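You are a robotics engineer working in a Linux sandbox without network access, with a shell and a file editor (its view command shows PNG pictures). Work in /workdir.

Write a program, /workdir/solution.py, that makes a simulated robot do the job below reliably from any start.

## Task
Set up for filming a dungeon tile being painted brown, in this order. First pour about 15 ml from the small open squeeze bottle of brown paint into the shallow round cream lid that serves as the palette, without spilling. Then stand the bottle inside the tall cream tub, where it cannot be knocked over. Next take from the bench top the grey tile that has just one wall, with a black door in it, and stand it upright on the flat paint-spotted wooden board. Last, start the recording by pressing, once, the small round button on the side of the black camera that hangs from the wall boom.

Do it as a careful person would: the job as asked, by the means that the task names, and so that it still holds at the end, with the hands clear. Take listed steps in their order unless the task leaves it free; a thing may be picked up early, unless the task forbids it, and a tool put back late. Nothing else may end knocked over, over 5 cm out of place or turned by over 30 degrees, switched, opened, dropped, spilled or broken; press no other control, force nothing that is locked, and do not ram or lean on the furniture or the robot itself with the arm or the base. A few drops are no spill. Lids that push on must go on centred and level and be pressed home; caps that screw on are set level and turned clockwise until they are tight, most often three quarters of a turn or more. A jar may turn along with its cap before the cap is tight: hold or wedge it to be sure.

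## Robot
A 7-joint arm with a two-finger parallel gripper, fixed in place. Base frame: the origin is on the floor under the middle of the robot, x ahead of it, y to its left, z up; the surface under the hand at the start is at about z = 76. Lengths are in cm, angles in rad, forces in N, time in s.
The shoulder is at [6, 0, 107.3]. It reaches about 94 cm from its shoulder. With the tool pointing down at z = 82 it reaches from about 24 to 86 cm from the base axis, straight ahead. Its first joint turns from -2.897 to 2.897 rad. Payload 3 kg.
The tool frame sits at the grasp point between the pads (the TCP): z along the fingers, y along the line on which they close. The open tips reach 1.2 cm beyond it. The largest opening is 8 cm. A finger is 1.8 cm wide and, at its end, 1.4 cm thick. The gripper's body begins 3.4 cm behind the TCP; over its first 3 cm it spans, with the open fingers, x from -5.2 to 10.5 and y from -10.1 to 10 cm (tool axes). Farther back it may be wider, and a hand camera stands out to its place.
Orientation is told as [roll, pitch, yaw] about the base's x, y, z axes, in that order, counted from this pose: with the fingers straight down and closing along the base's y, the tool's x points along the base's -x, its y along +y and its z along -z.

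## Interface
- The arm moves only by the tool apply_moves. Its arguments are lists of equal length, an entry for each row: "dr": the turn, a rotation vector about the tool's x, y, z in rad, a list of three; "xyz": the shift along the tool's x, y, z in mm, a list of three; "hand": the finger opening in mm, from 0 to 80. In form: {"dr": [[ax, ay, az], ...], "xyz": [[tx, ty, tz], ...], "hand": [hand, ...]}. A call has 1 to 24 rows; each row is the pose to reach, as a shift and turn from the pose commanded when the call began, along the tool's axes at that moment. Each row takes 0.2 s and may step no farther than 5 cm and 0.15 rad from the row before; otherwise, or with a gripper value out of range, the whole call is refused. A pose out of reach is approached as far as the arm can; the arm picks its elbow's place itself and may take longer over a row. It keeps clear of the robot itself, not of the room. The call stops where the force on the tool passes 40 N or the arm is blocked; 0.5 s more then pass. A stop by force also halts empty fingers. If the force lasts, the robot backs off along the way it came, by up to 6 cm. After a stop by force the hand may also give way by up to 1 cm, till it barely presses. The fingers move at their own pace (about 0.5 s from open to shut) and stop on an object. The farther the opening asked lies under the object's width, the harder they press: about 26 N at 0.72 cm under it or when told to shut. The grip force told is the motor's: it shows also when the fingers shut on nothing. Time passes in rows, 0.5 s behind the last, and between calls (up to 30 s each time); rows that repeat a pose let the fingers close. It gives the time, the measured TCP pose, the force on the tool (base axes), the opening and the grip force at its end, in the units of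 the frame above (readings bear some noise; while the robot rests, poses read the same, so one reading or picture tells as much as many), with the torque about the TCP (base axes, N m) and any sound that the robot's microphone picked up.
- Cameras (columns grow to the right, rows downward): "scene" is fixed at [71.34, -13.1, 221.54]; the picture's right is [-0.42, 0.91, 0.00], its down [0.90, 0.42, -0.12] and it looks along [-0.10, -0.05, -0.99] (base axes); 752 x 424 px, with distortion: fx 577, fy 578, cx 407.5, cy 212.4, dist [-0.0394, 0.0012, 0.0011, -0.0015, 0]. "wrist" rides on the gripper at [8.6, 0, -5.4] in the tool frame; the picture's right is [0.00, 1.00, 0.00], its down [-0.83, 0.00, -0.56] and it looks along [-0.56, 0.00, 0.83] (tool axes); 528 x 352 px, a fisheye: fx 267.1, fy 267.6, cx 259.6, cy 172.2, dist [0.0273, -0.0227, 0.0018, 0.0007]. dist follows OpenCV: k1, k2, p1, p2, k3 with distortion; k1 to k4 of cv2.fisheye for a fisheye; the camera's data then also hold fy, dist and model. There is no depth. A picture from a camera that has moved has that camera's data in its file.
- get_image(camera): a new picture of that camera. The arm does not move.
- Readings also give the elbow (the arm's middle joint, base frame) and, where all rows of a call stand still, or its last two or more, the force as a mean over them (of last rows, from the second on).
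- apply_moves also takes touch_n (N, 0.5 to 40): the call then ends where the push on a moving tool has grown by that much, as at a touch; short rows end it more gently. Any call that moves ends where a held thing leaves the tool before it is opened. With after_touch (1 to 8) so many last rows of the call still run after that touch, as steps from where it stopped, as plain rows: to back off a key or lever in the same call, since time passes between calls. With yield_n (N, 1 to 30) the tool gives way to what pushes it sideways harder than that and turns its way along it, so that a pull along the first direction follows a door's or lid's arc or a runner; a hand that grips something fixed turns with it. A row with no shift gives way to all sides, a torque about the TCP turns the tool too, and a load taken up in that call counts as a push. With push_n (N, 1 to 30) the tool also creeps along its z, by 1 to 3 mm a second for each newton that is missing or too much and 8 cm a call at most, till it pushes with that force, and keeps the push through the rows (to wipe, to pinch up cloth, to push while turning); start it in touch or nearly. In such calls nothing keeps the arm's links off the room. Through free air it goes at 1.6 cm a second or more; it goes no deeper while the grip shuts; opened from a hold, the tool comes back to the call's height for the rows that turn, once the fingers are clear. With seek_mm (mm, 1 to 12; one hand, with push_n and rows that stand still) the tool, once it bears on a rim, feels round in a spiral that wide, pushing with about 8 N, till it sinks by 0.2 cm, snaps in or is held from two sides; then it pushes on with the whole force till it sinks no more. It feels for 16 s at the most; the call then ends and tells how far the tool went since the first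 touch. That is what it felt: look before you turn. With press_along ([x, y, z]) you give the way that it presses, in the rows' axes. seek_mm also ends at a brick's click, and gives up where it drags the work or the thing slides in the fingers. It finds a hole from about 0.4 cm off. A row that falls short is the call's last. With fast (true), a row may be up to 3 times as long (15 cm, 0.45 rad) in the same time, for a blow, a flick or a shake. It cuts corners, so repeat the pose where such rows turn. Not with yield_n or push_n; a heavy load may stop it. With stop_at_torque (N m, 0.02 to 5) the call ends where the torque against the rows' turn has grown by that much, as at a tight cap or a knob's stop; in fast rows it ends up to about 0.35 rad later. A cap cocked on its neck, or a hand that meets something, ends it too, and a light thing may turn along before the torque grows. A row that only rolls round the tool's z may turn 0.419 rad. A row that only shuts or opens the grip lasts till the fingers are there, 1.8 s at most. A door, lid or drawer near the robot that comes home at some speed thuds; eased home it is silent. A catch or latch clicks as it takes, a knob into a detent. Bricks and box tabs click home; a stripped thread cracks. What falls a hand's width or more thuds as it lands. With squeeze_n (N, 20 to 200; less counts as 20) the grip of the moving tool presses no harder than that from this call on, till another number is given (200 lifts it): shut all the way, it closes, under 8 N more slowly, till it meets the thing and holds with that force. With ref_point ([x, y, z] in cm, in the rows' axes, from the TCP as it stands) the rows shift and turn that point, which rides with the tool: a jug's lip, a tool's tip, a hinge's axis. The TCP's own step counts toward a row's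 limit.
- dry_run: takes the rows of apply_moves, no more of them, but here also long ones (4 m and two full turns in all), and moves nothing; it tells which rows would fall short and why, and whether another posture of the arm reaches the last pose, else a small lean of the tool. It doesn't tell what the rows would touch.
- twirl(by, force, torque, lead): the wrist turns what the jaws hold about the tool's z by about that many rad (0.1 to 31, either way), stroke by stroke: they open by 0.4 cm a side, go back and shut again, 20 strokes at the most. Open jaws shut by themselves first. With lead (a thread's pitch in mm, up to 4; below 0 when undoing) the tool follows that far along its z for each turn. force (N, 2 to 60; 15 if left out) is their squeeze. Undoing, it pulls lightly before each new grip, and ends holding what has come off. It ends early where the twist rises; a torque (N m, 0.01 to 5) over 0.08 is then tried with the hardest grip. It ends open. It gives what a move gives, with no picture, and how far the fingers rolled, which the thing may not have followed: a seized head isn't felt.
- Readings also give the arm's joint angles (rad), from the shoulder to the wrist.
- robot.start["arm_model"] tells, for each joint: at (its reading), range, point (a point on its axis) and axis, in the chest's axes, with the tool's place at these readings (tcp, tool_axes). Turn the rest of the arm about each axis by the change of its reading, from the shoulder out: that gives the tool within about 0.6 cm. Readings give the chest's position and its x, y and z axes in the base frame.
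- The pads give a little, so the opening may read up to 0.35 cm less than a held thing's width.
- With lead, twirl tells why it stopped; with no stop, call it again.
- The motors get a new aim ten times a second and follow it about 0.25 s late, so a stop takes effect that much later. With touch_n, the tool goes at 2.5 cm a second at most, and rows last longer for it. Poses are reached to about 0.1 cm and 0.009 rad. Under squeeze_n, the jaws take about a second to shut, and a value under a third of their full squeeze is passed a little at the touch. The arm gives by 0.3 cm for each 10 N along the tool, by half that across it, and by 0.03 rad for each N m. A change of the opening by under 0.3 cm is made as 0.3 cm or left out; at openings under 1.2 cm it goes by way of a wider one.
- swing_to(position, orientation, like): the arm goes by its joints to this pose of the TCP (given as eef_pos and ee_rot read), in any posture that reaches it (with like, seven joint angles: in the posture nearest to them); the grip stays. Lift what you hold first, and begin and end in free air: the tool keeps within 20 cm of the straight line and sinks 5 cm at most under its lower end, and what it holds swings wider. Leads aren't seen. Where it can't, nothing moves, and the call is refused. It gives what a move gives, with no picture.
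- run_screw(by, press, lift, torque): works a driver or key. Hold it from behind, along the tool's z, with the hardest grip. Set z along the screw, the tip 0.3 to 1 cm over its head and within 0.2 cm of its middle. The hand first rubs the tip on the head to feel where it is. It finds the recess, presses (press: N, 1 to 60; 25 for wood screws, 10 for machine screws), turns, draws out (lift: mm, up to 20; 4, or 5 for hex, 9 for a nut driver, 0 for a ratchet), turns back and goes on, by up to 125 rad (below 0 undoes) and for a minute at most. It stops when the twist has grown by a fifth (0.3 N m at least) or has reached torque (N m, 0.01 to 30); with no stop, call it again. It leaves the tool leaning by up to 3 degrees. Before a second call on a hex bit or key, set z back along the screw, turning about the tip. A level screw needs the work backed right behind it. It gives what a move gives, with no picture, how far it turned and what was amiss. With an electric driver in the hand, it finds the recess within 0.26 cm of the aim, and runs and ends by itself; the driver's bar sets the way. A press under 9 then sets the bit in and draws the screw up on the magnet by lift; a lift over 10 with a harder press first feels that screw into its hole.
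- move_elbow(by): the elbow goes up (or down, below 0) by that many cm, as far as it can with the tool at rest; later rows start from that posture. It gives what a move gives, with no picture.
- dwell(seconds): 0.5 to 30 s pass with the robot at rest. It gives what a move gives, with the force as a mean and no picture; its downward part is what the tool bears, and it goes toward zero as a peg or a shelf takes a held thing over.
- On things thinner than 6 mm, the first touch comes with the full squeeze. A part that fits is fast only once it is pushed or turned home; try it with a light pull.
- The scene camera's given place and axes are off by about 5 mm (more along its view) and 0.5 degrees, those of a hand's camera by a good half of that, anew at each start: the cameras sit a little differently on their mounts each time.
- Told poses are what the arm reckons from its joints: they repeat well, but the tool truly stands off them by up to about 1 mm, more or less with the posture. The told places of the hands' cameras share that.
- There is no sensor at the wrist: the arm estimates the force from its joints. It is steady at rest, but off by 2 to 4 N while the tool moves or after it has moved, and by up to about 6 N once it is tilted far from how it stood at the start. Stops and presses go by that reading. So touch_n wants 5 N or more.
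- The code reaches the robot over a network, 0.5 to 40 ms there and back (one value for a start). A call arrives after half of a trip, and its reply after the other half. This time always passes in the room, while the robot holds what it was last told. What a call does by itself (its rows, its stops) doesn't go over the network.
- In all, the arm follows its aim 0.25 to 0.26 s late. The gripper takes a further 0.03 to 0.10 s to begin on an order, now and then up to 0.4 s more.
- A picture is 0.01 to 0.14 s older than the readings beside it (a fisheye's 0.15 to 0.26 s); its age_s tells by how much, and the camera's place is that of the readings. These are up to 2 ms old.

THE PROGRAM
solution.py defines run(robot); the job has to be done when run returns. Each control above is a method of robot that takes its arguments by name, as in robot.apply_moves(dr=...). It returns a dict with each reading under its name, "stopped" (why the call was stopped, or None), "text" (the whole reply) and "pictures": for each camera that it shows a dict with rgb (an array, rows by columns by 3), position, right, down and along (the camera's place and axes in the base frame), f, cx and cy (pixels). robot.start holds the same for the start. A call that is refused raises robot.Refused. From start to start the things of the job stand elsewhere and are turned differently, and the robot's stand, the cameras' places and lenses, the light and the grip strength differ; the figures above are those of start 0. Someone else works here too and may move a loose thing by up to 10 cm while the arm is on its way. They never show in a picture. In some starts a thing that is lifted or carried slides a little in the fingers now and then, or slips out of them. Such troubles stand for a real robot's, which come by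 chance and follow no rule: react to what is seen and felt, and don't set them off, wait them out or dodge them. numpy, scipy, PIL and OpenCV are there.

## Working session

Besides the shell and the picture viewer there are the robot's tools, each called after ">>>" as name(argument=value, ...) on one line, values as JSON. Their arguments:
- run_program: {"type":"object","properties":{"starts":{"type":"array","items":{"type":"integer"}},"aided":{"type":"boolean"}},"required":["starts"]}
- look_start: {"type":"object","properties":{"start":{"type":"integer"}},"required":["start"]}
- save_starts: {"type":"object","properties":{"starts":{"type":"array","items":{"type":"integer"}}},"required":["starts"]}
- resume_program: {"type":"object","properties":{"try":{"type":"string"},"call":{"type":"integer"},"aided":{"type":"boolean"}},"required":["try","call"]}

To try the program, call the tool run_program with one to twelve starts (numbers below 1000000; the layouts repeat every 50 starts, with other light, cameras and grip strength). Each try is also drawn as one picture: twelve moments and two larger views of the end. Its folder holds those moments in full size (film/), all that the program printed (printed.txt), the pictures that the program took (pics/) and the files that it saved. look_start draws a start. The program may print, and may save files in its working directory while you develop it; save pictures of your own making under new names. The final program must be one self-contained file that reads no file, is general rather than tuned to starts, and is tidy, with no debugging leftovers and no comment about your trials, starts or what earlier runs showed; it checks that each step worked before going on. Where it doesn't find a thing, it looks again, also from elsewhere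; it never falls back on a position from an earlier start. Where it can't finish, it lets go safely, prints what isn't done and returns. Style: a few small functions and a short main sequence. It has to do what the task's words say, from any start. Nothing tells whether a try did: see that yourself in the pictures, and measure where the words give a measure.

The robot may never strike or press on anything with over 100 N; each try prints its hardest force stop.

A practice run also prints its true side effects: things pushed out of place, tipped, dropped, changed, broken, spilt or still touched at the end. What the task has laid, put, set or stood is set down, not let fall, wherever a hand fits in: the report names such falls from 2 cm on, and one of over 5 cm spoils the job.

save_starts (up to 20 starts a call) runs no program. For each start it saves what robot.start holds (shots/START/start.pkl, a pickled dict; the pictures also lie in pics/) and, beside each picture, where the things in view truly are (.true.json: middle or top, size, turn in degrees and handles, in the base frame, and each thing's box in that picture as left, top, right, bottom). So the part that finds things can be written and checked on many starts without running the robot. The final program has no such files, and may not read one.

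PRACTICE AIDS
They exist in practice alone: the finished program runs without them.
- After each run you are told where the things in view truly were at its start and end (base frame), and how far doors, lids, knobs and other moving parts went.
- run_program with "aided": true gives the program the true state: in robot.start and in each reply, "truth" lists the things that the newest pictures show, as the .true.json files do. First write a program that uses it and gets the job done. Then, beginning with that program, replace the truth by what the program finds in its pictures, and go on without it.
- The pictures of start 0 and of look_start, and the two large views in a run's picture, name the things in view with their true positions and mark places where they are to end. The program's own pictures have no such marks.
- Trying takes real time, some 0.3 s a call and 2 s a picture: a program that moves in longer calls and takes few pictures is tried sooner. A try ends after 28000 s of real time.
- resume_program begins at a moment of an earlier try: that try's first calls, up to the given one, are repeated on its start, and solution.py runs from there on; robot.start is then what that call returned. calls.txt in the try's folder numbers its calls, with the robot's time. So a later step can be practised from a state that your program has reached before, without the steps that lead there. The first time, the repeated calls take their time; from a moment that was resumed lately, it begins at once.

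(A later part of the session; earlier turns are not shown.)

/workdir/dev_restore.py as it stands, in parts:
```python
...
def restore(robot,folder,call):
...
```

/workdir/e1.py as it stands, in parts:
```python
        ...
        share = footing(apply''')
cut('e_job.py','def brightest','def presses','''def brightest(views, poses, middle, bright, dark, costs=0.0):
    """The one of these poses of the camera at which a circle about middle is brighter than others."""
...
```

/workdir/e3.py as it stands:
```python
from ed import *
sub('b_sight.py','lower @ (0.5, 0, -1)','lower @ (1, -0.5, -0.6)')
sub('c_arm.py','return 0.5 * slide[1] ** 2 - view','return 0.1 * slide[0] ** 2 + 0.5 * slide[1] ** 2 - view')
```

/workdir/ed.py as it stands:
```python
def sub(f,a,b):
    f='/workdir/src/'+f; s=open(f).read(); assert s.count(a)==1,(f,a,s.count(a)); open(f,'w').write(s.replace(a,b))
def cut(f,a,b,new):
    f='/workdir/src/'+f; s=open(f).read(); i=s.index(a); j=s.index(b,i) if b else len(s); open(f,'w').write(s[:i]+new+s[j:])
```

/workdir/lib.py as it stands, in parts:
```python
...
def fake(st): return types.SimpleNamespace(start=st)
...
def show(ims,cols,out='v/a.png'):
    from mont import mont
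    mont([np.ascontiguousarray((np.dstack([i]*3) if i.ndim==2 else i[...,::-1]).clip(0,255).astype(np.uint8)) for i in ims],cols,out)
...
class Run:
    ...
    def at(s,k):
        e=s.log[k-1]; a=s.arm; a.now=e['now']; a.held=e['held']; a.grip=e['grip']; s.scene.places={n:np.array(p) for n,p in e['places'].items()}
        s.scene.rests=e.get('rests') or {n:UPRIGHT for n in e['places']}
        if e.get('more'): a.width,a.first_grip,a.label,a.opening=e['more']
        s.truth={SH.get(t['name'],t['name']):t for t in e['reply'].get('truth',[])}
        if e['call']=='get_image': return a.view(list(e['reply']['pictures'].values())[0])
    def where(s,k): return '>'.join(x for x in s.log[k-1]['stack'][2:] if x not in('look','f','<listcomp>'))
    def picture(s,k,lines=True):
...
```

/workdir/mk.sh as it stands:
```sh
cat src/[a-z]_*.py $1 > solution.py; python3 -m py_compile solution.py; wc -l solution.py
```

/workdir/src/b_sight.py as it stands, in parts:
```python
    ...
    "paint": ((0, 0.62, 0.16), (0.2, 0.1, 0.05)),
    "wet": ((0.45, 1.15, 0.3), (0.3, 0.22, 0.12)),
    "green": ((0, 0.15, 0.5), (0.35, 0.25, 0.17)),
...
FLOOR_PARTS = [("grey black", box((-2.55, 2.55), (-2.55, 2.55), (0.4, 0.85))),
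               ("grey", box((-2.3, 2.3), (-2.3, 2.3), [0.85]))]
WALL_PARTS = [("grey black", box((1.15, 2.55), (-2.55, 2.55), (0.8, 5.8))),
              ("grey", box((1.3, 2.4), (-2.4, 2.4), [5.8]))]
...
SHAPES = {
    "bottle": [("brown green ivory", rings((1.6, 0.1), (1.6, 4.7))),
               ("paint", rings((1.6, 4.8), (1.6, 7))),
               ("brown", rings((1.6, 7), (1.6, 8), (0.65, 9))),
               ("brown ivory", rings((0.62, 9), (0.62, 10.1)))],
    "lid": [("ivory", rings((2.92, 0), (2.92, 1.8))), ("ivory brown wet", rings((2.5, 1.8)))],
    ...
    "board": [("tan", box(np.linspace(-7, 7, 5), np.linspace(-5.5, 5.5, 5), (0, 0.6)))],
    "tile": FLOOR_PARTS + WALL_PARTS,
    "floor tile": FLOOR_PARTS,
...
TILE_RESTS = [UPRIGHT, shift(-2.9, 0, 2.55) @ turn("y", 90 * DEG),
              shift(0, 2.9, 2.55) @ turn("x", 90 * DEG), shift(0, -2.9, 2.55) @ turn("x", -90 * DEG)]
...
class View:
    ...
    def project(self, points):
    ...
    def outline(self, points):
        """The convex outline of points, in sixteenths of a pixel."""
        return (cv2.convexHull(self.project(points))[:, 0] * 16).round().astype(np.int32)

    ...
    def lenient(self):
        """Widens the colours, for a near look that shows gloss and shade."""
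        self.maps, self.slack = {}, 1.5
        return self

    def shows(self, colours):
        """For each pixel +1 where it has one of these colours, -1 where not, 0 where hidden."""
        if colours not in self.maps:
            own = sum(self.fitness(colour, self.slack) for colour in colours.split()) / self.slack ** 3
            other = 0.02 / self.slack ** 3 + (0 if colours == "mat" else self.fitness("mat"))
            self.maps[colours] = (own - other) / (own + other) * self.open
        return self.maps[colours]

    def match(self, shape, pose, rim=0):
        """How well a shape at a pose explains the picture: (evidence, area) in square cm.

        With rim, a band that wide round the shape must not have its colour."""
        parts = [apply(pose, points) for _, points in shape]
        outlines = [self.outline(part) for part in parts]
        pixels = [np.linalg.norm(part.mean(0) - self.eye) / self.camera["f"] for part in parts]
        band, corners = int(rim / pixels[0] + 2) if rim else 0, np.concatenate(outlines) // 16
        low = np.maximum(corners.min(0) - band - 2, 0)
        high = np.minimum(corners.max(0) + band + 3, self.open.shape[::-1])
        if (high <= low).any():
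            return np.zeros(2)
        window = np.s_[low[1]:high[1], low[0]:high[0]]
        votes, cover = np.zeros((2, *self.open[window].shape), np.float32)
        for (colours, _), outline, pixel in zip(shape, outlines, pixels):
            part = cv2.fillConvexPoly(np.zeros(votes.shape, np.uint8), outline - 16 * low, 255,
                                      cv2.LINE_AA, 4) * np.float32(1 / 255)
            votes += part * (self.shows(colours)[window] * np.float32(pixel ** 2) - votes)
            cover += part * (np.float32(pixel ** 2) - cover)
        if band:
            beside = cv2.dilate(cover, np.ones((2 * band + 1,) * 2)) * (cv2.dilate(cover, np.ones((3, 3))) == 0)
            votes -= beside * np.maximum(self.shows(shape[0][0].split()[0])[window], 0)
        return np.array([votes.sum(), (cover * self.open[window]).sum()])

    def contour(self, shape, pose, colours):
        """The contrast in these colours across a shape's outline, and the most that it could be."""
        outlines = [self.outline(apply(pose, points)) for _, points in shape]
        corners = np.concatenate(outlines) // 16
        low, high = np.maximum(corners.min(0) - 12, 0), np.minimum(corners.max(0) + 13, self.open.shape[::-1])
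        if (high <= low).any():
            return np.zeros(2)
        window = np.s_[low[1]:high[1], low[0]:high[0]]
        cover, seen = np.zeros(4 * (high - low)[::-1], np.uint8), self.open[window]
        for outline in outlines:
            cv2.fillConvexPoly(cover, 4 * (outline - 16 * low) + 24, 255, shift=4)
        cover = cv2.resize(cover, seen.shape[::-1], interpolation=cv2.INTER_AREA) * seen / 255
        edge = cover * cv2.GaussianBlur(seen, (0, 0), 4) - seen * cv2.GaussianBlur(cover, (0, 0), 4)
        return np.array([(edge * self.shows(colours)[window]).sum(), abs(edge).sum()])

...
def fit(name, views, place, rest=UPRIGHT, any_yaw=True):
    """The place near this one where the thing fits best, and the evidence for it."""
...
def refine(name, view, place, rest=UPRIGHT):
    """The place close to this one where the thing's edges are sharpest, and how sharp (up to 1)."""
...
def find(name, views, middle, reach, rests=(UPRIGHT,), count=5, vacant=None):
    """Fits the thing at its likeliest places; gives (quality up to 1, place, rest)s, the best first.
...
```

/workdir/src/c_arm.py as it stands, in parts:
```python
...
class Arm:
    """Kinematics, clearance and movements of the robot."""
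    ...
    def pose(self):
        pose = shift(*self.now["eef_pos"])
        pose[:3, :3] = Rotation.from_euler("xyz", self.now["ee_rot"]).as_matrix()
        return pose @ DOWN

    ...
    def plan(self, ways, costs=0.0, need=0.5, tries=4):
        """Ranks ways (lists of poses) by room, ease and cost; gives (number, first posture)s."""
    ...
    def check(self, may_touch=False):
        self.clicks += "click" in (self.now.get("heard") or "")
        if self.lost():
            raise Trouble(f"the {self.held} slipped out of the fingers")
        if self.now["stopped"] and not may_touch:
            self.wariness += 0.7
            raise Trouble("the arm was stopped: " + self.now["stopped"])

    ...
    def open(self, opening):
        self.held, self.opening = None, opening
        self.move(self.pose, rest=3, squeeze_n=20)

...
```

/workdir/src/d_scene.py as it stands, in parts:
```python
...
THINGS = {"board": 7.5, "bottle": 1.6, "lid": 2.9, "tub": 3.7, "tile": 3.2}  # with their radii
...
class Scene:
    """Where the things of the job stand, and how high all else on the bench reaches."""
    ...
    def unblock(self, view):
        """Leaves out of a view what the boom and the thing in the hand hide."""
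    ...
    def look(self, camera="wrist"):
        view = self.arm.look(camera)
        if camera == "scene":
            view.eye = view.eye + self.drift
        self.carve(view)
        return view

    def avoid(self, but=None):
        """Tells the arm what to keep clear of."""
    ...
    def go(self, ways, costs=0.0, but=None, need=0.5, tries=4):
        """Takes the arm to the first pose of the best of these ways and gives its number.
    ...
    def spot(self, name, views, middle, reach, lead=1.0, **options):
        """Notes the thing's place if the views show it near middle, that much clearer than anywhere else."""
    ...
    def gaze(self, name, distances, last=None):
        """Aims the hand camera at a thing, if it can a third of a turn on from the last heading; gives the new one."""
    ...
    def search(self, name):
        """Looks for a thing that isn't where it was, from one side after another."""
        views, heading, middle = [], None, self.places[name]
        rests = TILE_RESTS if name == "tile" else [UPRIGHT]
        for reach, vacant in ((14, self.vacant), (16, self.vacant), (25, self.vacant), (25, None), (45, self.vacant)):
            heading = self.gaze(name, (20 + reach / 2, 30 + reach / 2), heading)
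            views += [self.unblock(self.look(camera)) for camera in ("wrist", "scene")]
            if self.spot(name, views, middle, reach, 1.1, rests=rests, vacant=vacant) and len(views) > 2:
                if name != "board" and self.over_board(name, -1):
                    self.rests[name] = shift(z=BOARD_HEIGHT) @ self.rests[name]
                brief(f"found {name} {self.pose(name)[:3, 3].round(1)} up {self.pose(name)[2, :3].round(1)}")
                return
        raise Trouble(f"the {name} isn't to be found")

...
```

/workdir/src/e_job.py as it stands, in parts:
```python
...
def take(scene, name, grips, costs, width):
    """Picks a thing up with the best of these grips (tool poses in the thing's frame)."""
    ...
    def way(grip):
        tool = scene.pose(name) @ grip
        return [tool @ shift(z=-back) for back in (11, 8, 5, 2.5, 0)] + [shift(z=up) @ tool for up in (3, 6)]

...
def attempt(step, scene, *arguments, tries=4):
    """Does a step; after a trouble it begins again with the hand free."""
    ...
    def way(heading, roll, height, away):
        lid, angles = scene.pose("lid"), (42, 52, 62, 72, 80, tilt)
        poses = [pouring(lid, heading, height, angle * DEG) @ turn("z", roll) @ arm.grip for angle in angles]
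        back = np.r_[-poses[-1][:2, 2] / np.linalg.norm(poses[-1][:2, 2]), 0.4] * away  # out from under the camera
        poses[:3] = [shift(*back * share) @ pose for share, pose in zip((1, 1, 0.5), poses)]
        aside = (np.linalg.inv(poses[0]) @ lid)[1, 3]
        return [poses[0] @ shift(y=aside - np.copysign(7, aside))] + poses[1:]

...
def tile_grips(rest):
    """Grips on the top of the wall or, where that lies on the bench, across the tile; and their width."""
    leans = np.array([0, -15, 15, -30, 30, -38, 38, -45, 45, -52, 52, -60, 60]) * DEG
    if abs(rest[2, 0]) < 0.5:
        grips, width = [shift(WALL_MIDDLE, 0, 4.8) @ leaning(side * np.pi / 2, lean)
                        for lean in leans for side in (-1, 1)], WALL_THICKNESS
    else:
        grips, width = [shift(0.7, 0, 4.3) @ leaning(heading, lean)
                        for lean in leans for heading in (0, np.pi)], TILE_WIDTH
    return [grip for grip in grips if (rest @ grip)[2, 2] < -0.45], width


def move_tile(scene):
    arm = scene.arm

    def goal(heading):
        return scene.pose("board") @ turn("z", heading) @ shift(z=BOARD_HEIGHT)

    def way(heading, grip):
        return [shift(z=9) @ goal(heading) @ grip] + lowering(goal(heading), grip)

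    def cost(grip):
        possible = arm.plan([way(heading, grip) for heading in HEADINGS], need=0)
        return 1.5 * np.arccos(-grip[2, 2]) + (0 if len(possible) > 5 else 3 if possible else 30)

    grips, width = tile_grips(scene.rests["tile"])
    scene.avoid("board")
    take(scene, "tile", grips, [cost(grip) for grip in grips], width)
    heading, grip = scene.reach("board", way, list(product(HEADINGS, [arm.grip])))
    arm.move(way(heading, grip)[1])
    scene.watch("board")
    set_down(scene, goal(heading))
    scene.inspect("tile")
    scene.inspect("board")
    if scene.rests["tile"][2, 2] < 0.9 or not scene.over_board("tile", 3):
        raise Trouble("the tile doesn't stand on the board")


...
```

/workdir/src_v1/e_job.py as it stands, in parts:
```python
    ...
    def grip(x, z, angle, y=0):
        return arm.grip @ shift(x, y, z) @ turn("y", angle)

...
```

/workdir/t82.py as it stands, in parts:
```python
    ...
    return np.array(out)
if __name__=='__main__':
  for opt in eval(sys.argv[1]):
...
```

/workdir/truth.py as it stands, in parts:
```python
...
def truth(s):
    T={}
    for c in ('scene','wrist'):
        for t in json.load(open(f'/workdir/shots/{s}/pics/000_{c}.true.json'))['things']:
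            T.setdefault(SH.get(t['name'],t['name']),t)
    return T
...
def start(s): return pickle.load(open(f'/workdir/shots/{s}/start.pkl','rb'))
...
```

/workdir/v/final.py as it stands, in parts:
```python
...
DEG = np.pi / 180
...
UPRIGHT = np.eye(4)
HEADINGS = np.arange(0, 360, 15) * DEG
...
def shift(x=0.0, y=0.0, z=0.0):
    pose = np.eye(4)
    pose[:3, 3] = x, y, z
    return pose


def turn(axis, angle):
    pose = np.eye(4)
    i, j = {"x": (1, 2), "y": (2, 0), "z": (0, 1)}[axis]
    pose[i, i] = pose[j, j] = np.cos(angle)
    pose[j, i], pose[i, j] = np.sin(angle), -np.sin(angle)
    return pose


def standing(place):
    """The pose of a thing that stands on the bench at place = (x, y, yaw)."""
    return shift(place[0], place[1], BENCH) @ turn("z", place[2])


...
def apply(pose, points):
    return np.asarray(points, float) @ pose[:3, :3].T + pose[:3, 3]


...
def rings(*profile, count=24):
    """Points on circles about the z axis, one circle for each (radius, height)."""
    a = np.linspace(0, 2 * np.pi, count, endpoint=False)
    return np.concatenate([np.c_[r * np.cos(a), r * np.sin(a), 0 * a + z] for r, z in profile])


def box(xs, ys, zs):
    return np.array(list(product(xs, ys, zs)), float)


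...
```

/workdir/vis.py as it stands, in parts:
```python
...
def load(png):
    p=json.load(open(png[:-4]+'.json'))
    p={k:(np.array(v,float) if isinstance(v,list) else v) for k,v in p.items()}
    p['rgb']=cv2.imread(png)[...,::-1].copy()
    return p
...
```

View /workdir/v/a.png

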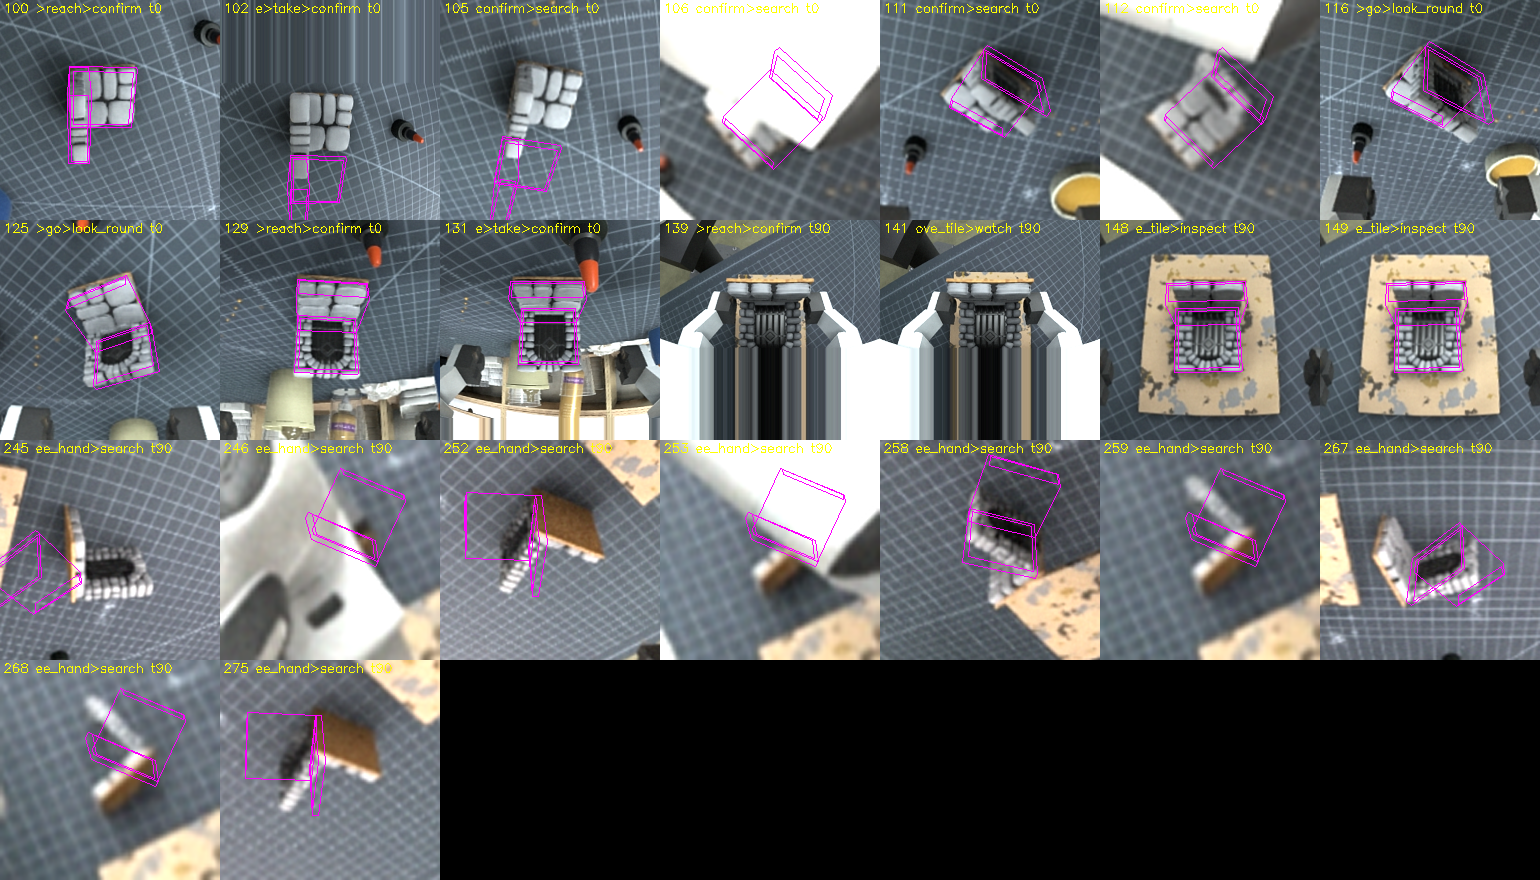

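```bash
cd /workdir && export OMP_NUM_THREADS=1 OPENBLAS_NUM_THREADS=1 && python3 - <<'E'
from lib import *
note=brief=lambda *a:None
for f in ('060_start422','060_start425','060_start427','054_start22'):
    r=Run(f)
    for k in r.pics:
        if not r.where(k).endswith('search'): continue
        v=r.at(k); t=r.truth.get('tile')
        if t is None or t.get('tilt',0)<45: continue
        c=np.array(t['centre']); u=v.project(c).astype(int); n=int(4*v.camera['f']/np.linalg.norm(c-v.eye))
        T=v.tint[max(u[1]-n,0):u[1]+n,max(u[0]-n,0):u[0]+n].reshape(-1,3); m=(T[:,1]>0.55)
        print(f[-3:],k,v.camera['model'][:4],t['centre'],t['yaw'],t['tilt'],m.sum(),np.percentile(T[m],[15,50,85],axis=0).T.round(2).tolist() if m.sum()>60 else '')
print(t)
E
```

```text
422 141 fish [22.6, 36.0, 78.5] 129.0 90 15 
422 142 radi [22.6, 36.0, 78.5] 129.0 90 0 
422 147 fish [22.6, 36.0, 78.5] 129.0 90 1431 [[-0.44, -0.24, -0.15], [0.76, 0.81, 0.84], [0.12, 0.15, 0.17]]
422 148 radi [22.6, 36.0, 78.5] 129.0 90 65 [[-0.44, -0.34, -0.03], [0.6, 0.72, 0.82], [0.07, 0.11, 0.13]]
422 157 fish [22.6, 36.0, 78.5] 129.0 90 0 
422 158 radi [22.6, 36.0, 78.5] 129.0 90 57 
425 132 fish [28.4, 60.8, 78.5] 20.0 90 1461 [[0.07, 0.22, 0.3], [0.72, 0.77, 0.8], [0.1, 0.12, 0.13]]
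425 133 radi [28.4, 60.8, 78.5] 20.0 90 36 
425 140 fish [28.4, 60.8, 78.5] 20.0 90 19 
425 141 radi [28.4, 60.8, 78.5] 20.0 90 10 
425 150 fish [28.4, 60.8, 78.5] 20.0 90 0 
425 151 radi [28.4, 60.8, 78.5] 20.0 90 43 
427 218 fish [25.8, 59.3, 79.1] 12.0 90 155 [[-0.38, 0.46, 0.58], [0.56, 0.58, 0.63], [0.05, 0.09, 0.16]]
427 219 radi [25.8, 59.3, 79.1] 12.0 90 94 [[-0.08, 0.02, 0.27], [0.58, 0.68, 0.78], [0.06, 0.09, 0.13]]
427 228 fish [25.8, 59.3, 79.1] 12.0 90 286 [[0.25, 0.38, 0.52], [0.56, 0.6, 0.67], [0.06, 0.1, 0.17]]
427 229 radi [25.8, 59.3, 79.1] 12.0 90 96 [[-0.14, -0.06, 0.17], [0.59, 0.68, 0.78], [0.04, 0.08, 0.12]]
427 245 fish [14.7, 62.0, 78.5] 170.0 90 263 [[-0.33, -0.01, 0.55], [0.59, 0.68, 0.82], [0.06, 0.09, 0.13]]
427 246 radi [14.7, 62.0, 78.5] 170.0 90 5 
427 252 fish [14.7, 62.0, 78.5] 170.0 90 1184 [[-0.66, -0.42, -0.31], [0.76, 0.84, 0.89], [0.09, 0.13, 0.16]]
427 253 radi [14.7, 62.0, 78.5] 170.0 90 43 
427 258 fish [14.7, 62.0, 78.5] 170.0 90 21 
427 259 radi [14.7, 62.0, 78.5] 170.0 90 68 [[-0.37, -0.28, 0.06], [0.62, 0.74, 0.84], [0.02, 0.07, 0.11]]
427 267 fish [14.7, 62.0, 78.5] 170.0 90 0 
427 268 radi [14.7, 62.0, 78.5] 170.0 90 65 [[-0.33, -0.28, 0.02], [0.62, 0.74, 0.85], [0.03, 0.07, 0.12]]
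427 275 fish [14.7, 62.0, 78.5] 170.0 90 508 [[-0.53, -0.33, -0.21], [0.71, 0.83, 0.86], [0.09, 0.12, 0.15]]
427 276 radi [14.7, 62.0, 78.5] 170.0 90 64 [[-0.28, -0.17, 0.13], [0.6, 0.71, 0.81], [0.01, 0.06, 0.1]]
t22 179 fish [29.7, 31.2, 78.9] -169.0 84 432 [[-0.01, 0.11, 0.29], [0.61, 0.71, 0.75], [0.09, 0.12, 0.14]]
t22 180 radi [29.7, 31.2, 78.9] -169.0 84 0 
t22 188 fish [29.7, 31.2, 78.9] -169.0 84 0 
t22 189 radi [29.7, 31.2, 78.9] -169.0 84 0 
{'name': 'single doorway tile', 'centre': [29.7, 31.2, 78.9], 'size': [5.1, 5.1, 5.9], 'yaw': -169.0, 'tilt': 84, 'foot_top_z': [76.0, 81.7]}
```

```bash
cd /workdir && export OMP_NUM_THREADS=1 OPENBLAS_NUM_THREADS=1 && python3 - <<'E'
from ed import *
sub('b_sight.py','''    "wet": (''','''    "cork": ((-0.1, 0.77, 0.12), (0.35, 0.1, 0.045)),
    "wet": (''')
sub('b_sight.py','''    "tile": FLOOR_PARTS + WALL_PARTS,''','''    "tile": FLOOR_PARTS + WALL_PARTS + [("cork", box((-2.55, 2.55), (-2.55, 2.55), (0, 0.3)))],''')
sub('b_sight.py','''    def match(self, shape, pose, rim=0):''','''    def facing(self, shape, pose):
        """A shape's parts at a pose, without the cork underside unless that faces the camera."""
        below = (self.eye - pose[:3, 3]) @ pose[:3, 2] < 0
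        return [(colours, apply(pose, points)) for colours, points in shape if below or colours != "cork"]

    def match(self, shape, pose, rim=0):''')
sub('b_sight.py','''        parts = [apply(pose, points) for _, points in shape]
        outlines = [self.outline(part) for part in parts]
        pixels = [np.linalg.norm(part.mean(0) - self.eye) / self.camera["f"] for part in parts]
''','''        shape = self.facing(shape, pose)
        outlines = [self.outline(points) for _, points in shape]
        pixels = [np.linalg.norm(points.mean(0) - self.eye) / self.camera["f"] for _, points in shape]
''')
sub('b_sight.py','''        outlines = [self.outline(apply(pose, points)) for _, points in shape]
        corners''','''        outlines = [self.outline(points) for _, points in self.facing(shape, pose)]
        corners''')
sub('e_job.py','''    leans = np.array([0, -15, 15, -30, 30, -38, 38, -45, 45, -52, 52, -60, 60]) * DEG
''','''    leans = [0] + [side * lean * DEG for lean in (15, 30, 38, 45, 60, 68, 76) for side in (-1, 1)]
''')
sub('e_job.py','shift(0.7, 0, 4.3)','shift(0.7, 0, 4.7)')
sub('e_job.py','''    def cost(grip):
        possible = arm.plan([way(heading, grip) for heading in HEADINGS], need=0)
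        return 1.5 * np.arccos(-grip[2, 2]) + (0 if len(possible) > 5 else 3 if possible else 30)

    grips, width = tile_grips(scene.rests["tile"])
    scene.avoid("board")
    take(scene, "tile", grips, [cost(grip) for grip in grips], width)
''','''    grips, width = tile_grips(scene.rests["tile"])
    scene.avoid("board")
    choices = np.array([len(arm.plan([way(heading, grip) for heading in HEADINGS], need=0)) for grip in grips])
    costs, useful = 1.5 * np.arccos(-grips[:, 2, 2]) + 3 * (choices < 6), choices >= min(1, choices.max())
    take(scene, "tile", grips[useful], costs[useful], width)
''')
sub('e_job.py','return [grip for grip in grips if (rest @ grip)[2, 2] < -0.45], width','return np.array([grip for grip in grips if (rest @ grip)[2, 2] < -0.45]), width')
E
cat > t93.py <<'E'
from lib import *
note=brief=lambda *a:None
def episodes(r):
    out=[];cur=[]
    for k in r.pics:
        if r.where(k).endswith('search'): cur.append(k)
        elif cur: out.append(cur); cur=[]
    return out+([cur] if cur else [])
for f in sorted(g for a in sys.argv[1:] for g in glob.glob(f'runs/{a}*')):
    if not os.path.exists(f+'/log.pkl'): continue
    r=Run(f[5:])
    for ks in episodes(r):
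        if 'move_tile' not in r.where(ks[0]) and not ('free_hand' in r.where(ks[0]) and 'pour' not in r.where(ks[0]) and 'stow' not in r.where(ks[0])) and 'drop' not in r.where(ks[0]): continue
        V=[];t=None
        for k in ks[:6]: V.append(r.scene.unblock(r.at(k))); t=r.truth.get('tile',t)
        mid=r.log[ks[0]-1]['places']['tile']; s=f"{f[5:]} {ks[0]} true {t['centre']} t{t['tilt']}"
        for n in range(4,len(V)+1,2):
            F=find('tile',V[:n],mid,16,rests=TILE_RESTS,vacant=r.scene.vacant)
            if not F: s+=' | none'; continue
            q,p,rest=F[0]; c=apply(standing(p)@rest,(0,0,2.9)); spot=c*(1,1,0)
            ev=[fit('tile',V[:n],spot,x)[1] for x in TILE_RESTS]
            s+=f" | q{q:.2f} err {np.linalg.norm((c-t['centre'])[:2]):.1f} ev {np.round(ev).astype(int).tolist()}"+(f' next {F[1][0]:.2f}' if len(F)>1 else '')
        print(s,flush=True)
E
python3 t93.py 053 054 055 056 059 060
```

```text
054_start22 154 true [25.1, 43.6, 78.9] t0 | q0.63 err 0.2 ev [57, 30, 11, 18]
054_start22 179 true [29.7, 31.2, 78.9] t84 | q0.54 err 0.2 ev [43, 65, 31, 25]
055_start21 139 true [50.4, -9.2, 78.9] t0 | q0.45 err 0.2 ev [50, 27, 24, 24]
055_start22 173 true [26.9, 40.6, 78.9] t0 | q0.63 err 0.1 ev [67, 47, 31, 31]
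055_start27 253 true [17.0, 66.4, 78.9] t0 | q0.63 err 0.2 ev [70, 59, 28, 26]
056_start402 134 true [13.9, 60.9, 78.9] t0 | q0.36 err 0.3 ev [52, 49, 30, 34]
059_start410 97 true [52.1, 48.1, 78.9] t0 | q0.64 err 0.4 ev [47, 26, 18, 23]
059_start411 118 true [60.9, 57.0, 78.9] t0 | q0.65 err 0.2 ev [75, 63, 31, 35]
060_start422 141 true [22.6, 36.0, 78.5] t90 | q0.34 err 0.5 ev [6, 37, 18, 7] next -0.41 | q0.36 err 0.7 ev [27, 69, 36, 32]
060_start424 105 true [53.9, 54.5, 78.9] t0 | q0.62 err 0.4 ev [57, 48, 22, 16]
060_start425 132 true [28.4, 60.8, 78.5] t90 | q0.45 err 0.4 ev [11, 48, 8, 23] | q0.45 err 0.6 ev [30, 79, 29, 26]
060_start427 218 true [25.8, 59.3, 79.1] t90 | q0.44 err 0.3 ev [25, 55, 27, 27]
060_start427 245 true [14.7, 62.0, 78.5] t90 | q-0.01 err 3.8 ev [-6, 0, 3, 0] | q0.27 err 0.3 ev [-11, -7, -5, 36]
```

```bash
cd /workdir && export OMP_NUM_THREADS=1 OPENBLAS_NUM_THREADS=1 && python3 - <<'E'
from ed import *
sub('d_scene.py','''        rests = TILE_RESTS if name == "tile" else [UPRIGHT]
        for reach, vacant in ((14, self.vacant), (16, self.vacant), (25, self.vacant), (25, None), (45, self.vacant)):
            heading = self.gaze(name, (20 + reach / 2, 30 + reach / 2), heading)
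            views += [self.unblock(self.look(camera)) for camera in ("wrist", "scene")]
            if self.spot(name, views, middle, reach, 1.1, rests=rests, vacant=vacant) and len(views) > 2:
''','''        rests, sides = (TILE_RESTS, 3) if name == "tile" else ([UPRIGHT], 2)
        for count, reach in enumerate((14, 16, 18, 25, 25, 45), 1):
            heading = self.gaze(name, (20 + reach / 2, 30 + reach / 2), heading)
            views += [self.unblock(self.look(camera)) for camera in ("wrist", "scene")]
            vacant = None if count == 5 else self.vacant
            if self.spot(name, views, middle, reach, 1.1, rests=rests, vacant=vacant) and count >= sides:
''')
E
cat dev_restore.py; cat ex11.py; for f in 056_start403 056_start409 059_start414 060_start425; do python3 - <<E
from lib import *
r=Run('$f'); print('$f',[k for k in r.pics if r.where(k)=='stow>inspect'])
E
done
```

```text
import pickle
def restore(robot,folder,call):
    st,log,extra=pickle.load(open('/workdir/runs/'+folder+'/log.pkl','rb'))
    now=robot.start; robot.start=st; arm=Arm(robot); scene=Scene(arm); e=log[call-1]
    arm.now=now if 'eef_pos' in now else e['now']
    scene.heights,scene.cups=extra; scene.places={n:np.array(p) for n,p in e['places'].items()}; arm.held,arm.grip=e['held'],e['grip']
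    scene.rests=e.get('rests') or {n:UPRIGHT for n in e['places']}; arm.width=arm.now['finger_gap']
    if e.get('more'): arm.width,arm.first_grip,arm.label,_=e['more']
    arm.opening=0 if arm.held else arm.now['finger_gap']
    return arm,scene
import pickle,glob
def run(robot):
    t=robot.start['time_s']; p=robot.start.get('eef_pos')
    C=[(abs(e['now']['time_s']-t)+np.abs(np.subtract(e['now']['eef_pos'],p)).sum(),f,k+1) for f in open('/workdir/which.txt').read().split() for k,e in enumerate(pickle.load(open('/workdir/runs/'+f+'/log.pkl','rb'))[1]) if e['call']=='get_image']
    _,folder,call=min(C); print(min(C))
    arm,scene=restore(robot,folder,int(call))
    lid=scene.places['lid']
    def way(x,y,h): return [pouring(standing([x,y,0]),h,9,t*DEG)@arm.grip for t in (45,70,95,110,125)]
    options=[(lid[0]+d*np.cos(a),lid[1]+d*np.sin(a),h) for d in (14,22) for a in HEADINGS[::3] for h in HEADINGS[::2]]
    ok=lambda x,y: scene.heights[int(x)+115-4:int(x)+115+5,int(y)+115-4:int(y)+115+5].max()<2 and np.hypot(x,y)>45 and all(np.hypot(x-p[0],y-p[1])>THINGS.get(n,0)+6 for n,p in scene.places.items() if n!='camera')
    options=[o for o in options if ok(*o[:2])]
    o=options[scene.go([way(*o) for o in options])]
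    arm.move(*way(*o))
    for _ in range(3): robot.dwell(seconds=25)
056_start403 [79]
056_start409 [115]
059_start414 [83]
060_start425 [114]
```

```bash
cd /workdir && export OMP_NUM_THREADS=1 OPENBLAS_NUM_THREADS=1 && cat > ex16.py <<'E'

import pickle,glob
def _run(robot):
    t=robot.start['time_s']; p=robot.start.get('eef_pos')
    C=[(abs(e['now']['time_s']-t)+np.abs(np.subtract(e['now']['eef_pos'],p)).sum(),f,k+1) for f in open('/workdir/which.txt').read().split() for k,e in enumerate(pickle.load(open('/workdir/runs/'+f+'/log.pkl','rb'))[1]) if e['call']=='get_image']
    _,folder,call=min(C)
    arm,scene=restore(robot,folder,int(call)); rng=np.random.default_rng(int(t))
    home=scene.places['tile'].copy(); reach=scene.reach; state={'drop':True}
    def true():
        T=[t for c in ('wrist','scene') for t in robot.r.get_image(camera=c)['truth'] if t['name']=='single doorway tile']
        return f"true {T[0]['centre']} t{T[0]['tilt']}" if T else 'unseen'
    def hook(name,*a,**k):
        if name=='board' and state['drop']:
            state['drop']=False
            for _ in range(200):
                p=home+(scene.places['board']-home)*rng.uniform(0,0.8)+rng.normal(size=3)*3
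                if scene.vacant(apply(standing(p),rings((5,0),(2,0)))).all() and all(np.linalg.norm((p-scene.places[n])[:2])>THINGS[n]+5 for n in ('lid','tub','board')): break
            tilt=turn('y',rng.uniform(-0.1,0.7))@turn('x',rng.uniform(-0.6,0.6)); z=rng.uniform(6,12)
            scene.go([[standing([*p[:2],h])@shift(z=z)@tilt@arm.grip] for h in HEADINGS],rng.random(24)*2)
            arm.now=robot.apply_moves(dr=[[0,0,0]]*3,xyz=[[0,0,0]]*3,hand=[80]*3); arm.now=robot.apply_moves(dr=[[0,0,0]]*3,xyz=[[0,0,0]]*3,hand=[0]*3)
            brief('DROP '+true()); arm.check()
        return reach(name,*a,**k)
    scene.reach=hook
    for i in range(4):
        state['drop']=True
        try: attempt(move_tile,scene)
        except Trouble as e: brief(f'FAILED {e}'); break
        brief('=> '+true())
print0=print
def print(*a):
    if not str(a[0]).startswith('Trying again, as the tile slipped'): print0(*a)
_b=brief
def brief(t):
    if not t.startswith(('MOVED single','SOUND','SLID')): _b(t)
E
echo "056_start403 056_start409 059_start414 060_start425" > which.txt; sh mk.sh "dev_restore.py dev_log.py ex16.py"
```

```text
1424 solution.py
```

>>> resume_program(try="056_start403", call=79, aided=true)

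```text
start 403: the program ran to its end; ended at 339 s after 112 calls; force stops 0; side effects: doorway tile tipped; doorway tile was dropped, not set down; single doorway tile was let fall 10 cm into its place; picture: runs/061_start403/film.png
truly, at the start (base frame, cm): earth stone paint bottle middle [56.6, 36.7, 81.1], turned 134.0 degrees; palette lid middle [61.5, -4.5, 76.9], turned 160.0 degrees; cream mixing tub middle [71.2, 20.5, 80.0], turned 132.0 degrees; single doorway tile middle [61.1, 54.8, 78.9], turned 7.0 degrees; drying board middle [44.3, 31.0, 76.3], turned 171.0 degrees
truly, at the end (base frame, cm): earth stone paint bottle middle [71.3, 20.3, 81.5], turned -32.0 degrees; palette lid middle [61.5, -4.5, 76.9], turned 160.0 degrees; cream mixing tub middle [71.2, 20.5, 80.0], turned 132.0 degrees; single doorway tile middle [61.6, 63.0, 78.5], turned 39.0 degrees; drying board middle [44.2, 30.9, 76.3], turned 171.0 degrees; blue acrylic bottle middle [76.9, 66.2, 85.8], turned -62.0 degrees; blue acrylic bottle cap middle [76.9, 66.2, 96.5], turned -62.0 degrees; earth stone paint bottle cap middle [64.1, 41.4, 77.9], turned -51.0 degrees; black ink pot lid middle [47.0, 75.3, 79.9], turned -45.0 degrees; black ink pot middle [47.0, 75.3, 78.0], turned -45.0 degrees; black primer pot lid middle [53.0, 81.3, 79.9], turned -45.0 degrees; bare floor tile middle [40.6, 67.5, 76.3], turned -48.0 degrees; clear wrapping film middle [83.0, 73.2, 76.1], its own corners [[69.2, 81.2, 76.0], [90.9, 59.4, 76.0], [96.8, 65.1, 76.0], [75.0, 87.0, 76.1]], 100% lying open; black primer pot middle [53.0, 81.3, 78.0], turned -45.0 degrees; grey floor tile middle [34.6, 61.5, 76.4], turned -40.0 degrees; crumpled white wrapper middle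 [92.5, 64.4, 76.7], its own corners [[87.9, 63.9, 76.0], [92.6, 59.8, 76.0], [97.2, 65.3, 76.6], [92.3, 69.2, 76.2]], 72% lying open
truly, parts that move: overhead camera turns from -35 (shut) to 35 (open) degrees: -35 at the start, -35 to -35 on the way, -35 at the end; overhead camera record key slides from 0 (shut) to 2 (open) mm: -0 at the start, -0 to -0 on the way, -0 at the end; mixer power key slides from 0 (shut) to 2 (open) mm: -0 at the start, -0 to -0 on the way, -0 at the end
Trying again, as no clear way for the arm.
Trying again, as no clear way for the arm.
DROP true [64.4, 46.0, 78.9] t0 | found tile [64.2 45.6 76. ] up [0. 0. 1.] | => true [44.0, 30.7, 79.5] t0 | DROP true [61.6, 63.0, 78.5] t90 | found tile [63.5 60.6 78.6] up [-1.  0.  0.] | tight | tight | tight | tight | tight | tight | tight | tight | tight | tight | tight | tight | FAILED no clear way for the arm | cpu 47
```

>>> resume_program(try="060_start425", call=114, aided=true)

```text
start 425: the program ran to its end; ended at 891 s after 400 calls; force stops 0; side effects: doorway tile tipped; picture: runs/062_start425/film.png
truly, at the start (base frame, cm): earth stone paint bottle middle [18.3, 69.9, 81.1], turned 106.0 degrees; palette lid middle [50.1, 44.3, 76.9], turned -28.0 degrees; cream mixing tub middle [30.7, 85.1, 80.0], turned 131.0 degrees; single doorway tile middle [23.4, 42.1, 78.9], turned 28.0 degrees; drying board middle [42.0, 58.0, 76.3], turned 88.0 degrees; overhead camera middle [49.0, 49.6, 102.7], turned to -35.0 degrees (shut -35.0, open 35.0)
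truly, at the end (base frame, cm): earth stone paint bottle middle [30.6, 84.9, 81.5], turned 34.0 degrees; palette lid middle [50.1, 44.3, 76.9], turned -29.0 degrees; cream mixing tub middle [30.7, 85.1, 80.0], turned 131.0 degrees; single doorway tile middle [35.5, 52.3, 79.0], turned -14.0 degrees; drying board middle [42.1, 58.0, 76.3], turned 88.0 degrees; overhead camera middle [49.0, 49.6, 102.7], turned to -35.0 degrees (shut -35.0, open 35.0); corner doorway tile middle [54.2, 56.5, 78.9], turned -110.0 degrees; earth stone paint bottle cap middle [20.0, 65.0, 77.9], turned 0.0 degrees; used paper towel middle [66.0, 37.5, 76.4], its own corners [[62.1, 46.8, 76.9], [59.5, 30.2, 76.0], [70.1, 28.3, 76.4], [72.6, 44.8, 76.3]], 100% lying open; fine paint brush middle [66.0, 53.8, 76.3], turned 176.0 degrees; rinse water cup middle [48.6, 72.0, 81.0], turned 0.0 degrees; castle grey paint bottle cap middle [74.5, 59.5, 87.5], turned -60.0 degrees
truly, parts that move: overhead camera turns from -35 (shut) to 35 (open) degrees: -35 at the start, -35 to -35 on the way, -35 at the end; overhead camera record key slides from 0 (shut) to 2 (open) mm: -0 at the start, -0 to -0 on the way, -0 at the end
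Trying again, as the tile can't be gripped.
DROP true [25.9, 37.4, 78.9] t0 | found tile [25.9 37.  76. ] up [0. 0. 1.] | => true [41.7, 57.8, 79.5] t0 | DROP true [26.6, 54.9, 78.5] t90 | found tile [26.1 51.3 78.6] up [-1.  0.  0.] | dim tile [-0.01 -0.07  0.02] 0.37 | STOP 111 travel the held thing left the tool; the commanded pose is now the measured one | found tile [34.8 49.3 79.2] up [-1.  0.  0.] | lost tile [-0.11 -0.13  0.06] 0.27 | found tile [34.8 49.3 79.2] up [-1.  0.  0.] | lost tile [-0.07 -0.26  0.04] 0.26 | found tile [34.7 49.3 79.2] up [-1.  0.  0.] | lost tile [-0.05 -0.15  0.04] 0.26 | found tile [34.8 49.3 79.2] up [-1.  0.  0.] | lost tile [-0.05 -0.15  0.02] 0.27 | found tile [34.8 49.3 79.2] up [-1.  0.  0.] | lost tile [-0.01  0.04  0.03] 0.26 | found tile [34.8 49.3 79.2] up [-1.  0.  0.] | lost tile [-0.17 -0.47  0.05] 0.26 | found tile [34.9 49.2 79.2] up [-1.  0.  0.] | lost tile [-0.11 -0.24  0.03] 0.28 | found tile [34.7 49.3 79.2] up [-1.  0.  0.] | lost tile [-0.2  -0.46  0.04] 0.27 | found tile [34.6 49.  79.2] up [-1.  0.  0.] | FAILED the tile can't be gripped | cpu 209
```

```bash
cd /workdir && export OMP_NUM_THREADS=1 OPENBLAS_NUM_THREADS=1 && cat > t94.py <<'E'
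from lib import *
note=brief=lambda *a:None
class Run2(Run):
    def __init__(s,f,base):
        _,s.log,extra=pickle.load(open('runs/'+f+'/log.pkl','rb')); s.start=pickle.load(open('runs/'+base+'/log.pkl','rb'))[0]; s.arm=Arm(fake(s.start)); s.scene=Scene(s.arm); s.scene.heights,s.scene.cups=extra
        s.pics=[k+1 for k,e in enumerate(s.log) if e['call']=='get_image']
    def where(s,k): return '>'.join(x for x in s.log[k-1]['stack'] if x not in('look','f','<listcomp>'))
if __name__=='__main__':
  ims=[];ms=[]
  for r,n in ((Run2('062_start425','060_start425'),4),(Run('060_start422'),1),(Run('060_start427'),2)):
    ks=[k for k in r.pics if r.where(k).endswith('confirm') and 'take' in r.where(k) and r.log[k-1]['rests']['tile'][2,2]<0.5][:n]
    for k in ks:
        v=r.scene.unblock(r.at(k)).lenient(); c=np.array(r.truth['tile']['centre']); u=v.project(c); n=int(14*v.camera['f']/np.linalg.norm(c-v.eye))
        p,q=refine('tile',v,r.scene.places['tile'],r.scene.rests['tile'])
        for src,L in (((v.camera['rgb']*1.4).clip(0,255).astype(np.uint8),ims),(np.dstack([(v.shows('stone')*127+128).astype(np.uint8)]*3),ms)):
            im=cv2.resize(cv2.getRectSubPix(src,(n,n),(float(u[0]),float(u[1]))),(220,220),interpolation=cv2.INTER_CUBIC)
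            for _,P in v.facing(SHAPES['tile'],standing(p)@r.scene.rests['tile']): cv2.polylines(im,[((v.outline(P)/16-u)*220/n+110).round().astype(np.int32)],True,(255,0,255),1)
            cv2.putText(im,f"{k} q{q:.2f} t{r.truth['tile']['tilt']}",(3,12),0,0.45,(255,255,0)); L.append(im)
  show(ims+ms,len(ims))
E
python3 t94.py
```

```text
(no output)
```

View /workdir/v/a.png

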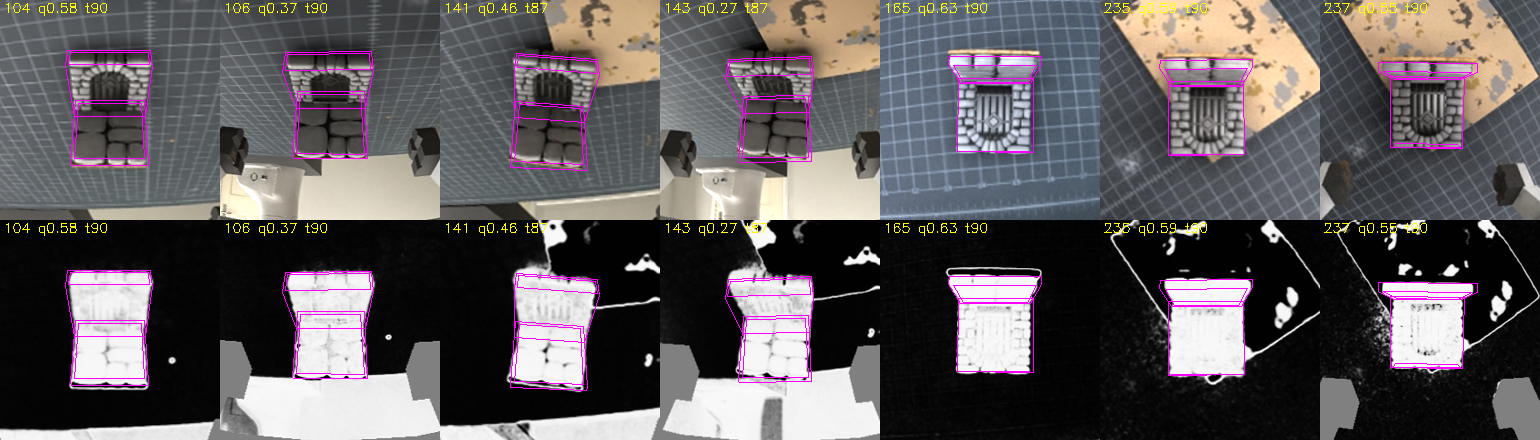

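```bash
cd /workdir && ls && wc -l src/*.py && cat mk.sh
```

```text
__pycache__
base.py
dev_dump.py
dev_log.py
dev_restore.py
dev_world.py
e1.py
e2.py
e3.py
ed.py
ex1.py
ex10.py
ex11.py
ex12.py
ex13.py
ex14.py
ex15.py
ex16.py
ex2.py
ex3.py
ex4.py
ex5.py
ex6.py
ex7.py
ex8.py
ex9.py
kin.py
lib.py
lst.py
m1.py
m2.py
m3.py
m4.py
m5.py
m6.py
m7.py
mk.sh
mkfinal.py
mont.py
o1.txt
o2.txt
par.sh
pics
runs
rv.py
shots
solution.py
src
src_v1
start0
t1.py
t10.py
t11.py
t12.py
t13.py
t14.py
t15.py
t16.py
t17.py
t18.py
t19.py
t2.py
t20.py
t21.py
t22.py
t23.py
t24.py
t25.py
t26.py
t27.py
t28.py
t29.py
t3.py
t30.py
t31.py
t32.py
t33.py
t34.py
t35.py
t35.sh
t36.py
t37.py
t38.py
t39.py
t4.py
t40.py
t41.py
t42.py
t43.py
t44.py
t45.py
t46.py
t47.py
t48.py
t49.py
t5.py
t50.py
t51.py
t52.py
t53.py
t54.py
t55.py
t56.py
t57.py
t58.py
t59.py
t6.py
t60.py
t61.py
t62.py
t63.py
t64.py
t65.py
t66.py
t67.py
t68.py
t69.py
t7.py
t70.py
t71.py
t72.py
t73.py
t74.py
t75.py
t76.py
t77.py
t78.py
t79.py
t8.py
t80.py
t81.py
t82.py
t83.py
t84.py
t85.py
t86.py
t87.py
t88.py
t89.py
t9.py
t90.py
t91.py
t92.py
t93.py
t94.py
truth.py
v
vis.py
which.txt
   80 src/a_geom.py
   12 src/a_note.py
  305 src/b_sight.py
  321 src/c_arm.py
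  226 src/d_scene.py
  388 src/e_job.py
 1332 total
cat src/[a-z]_*.py $1 > solution.py; python3 -m py_compile solution.py; wc -l solution.py
```

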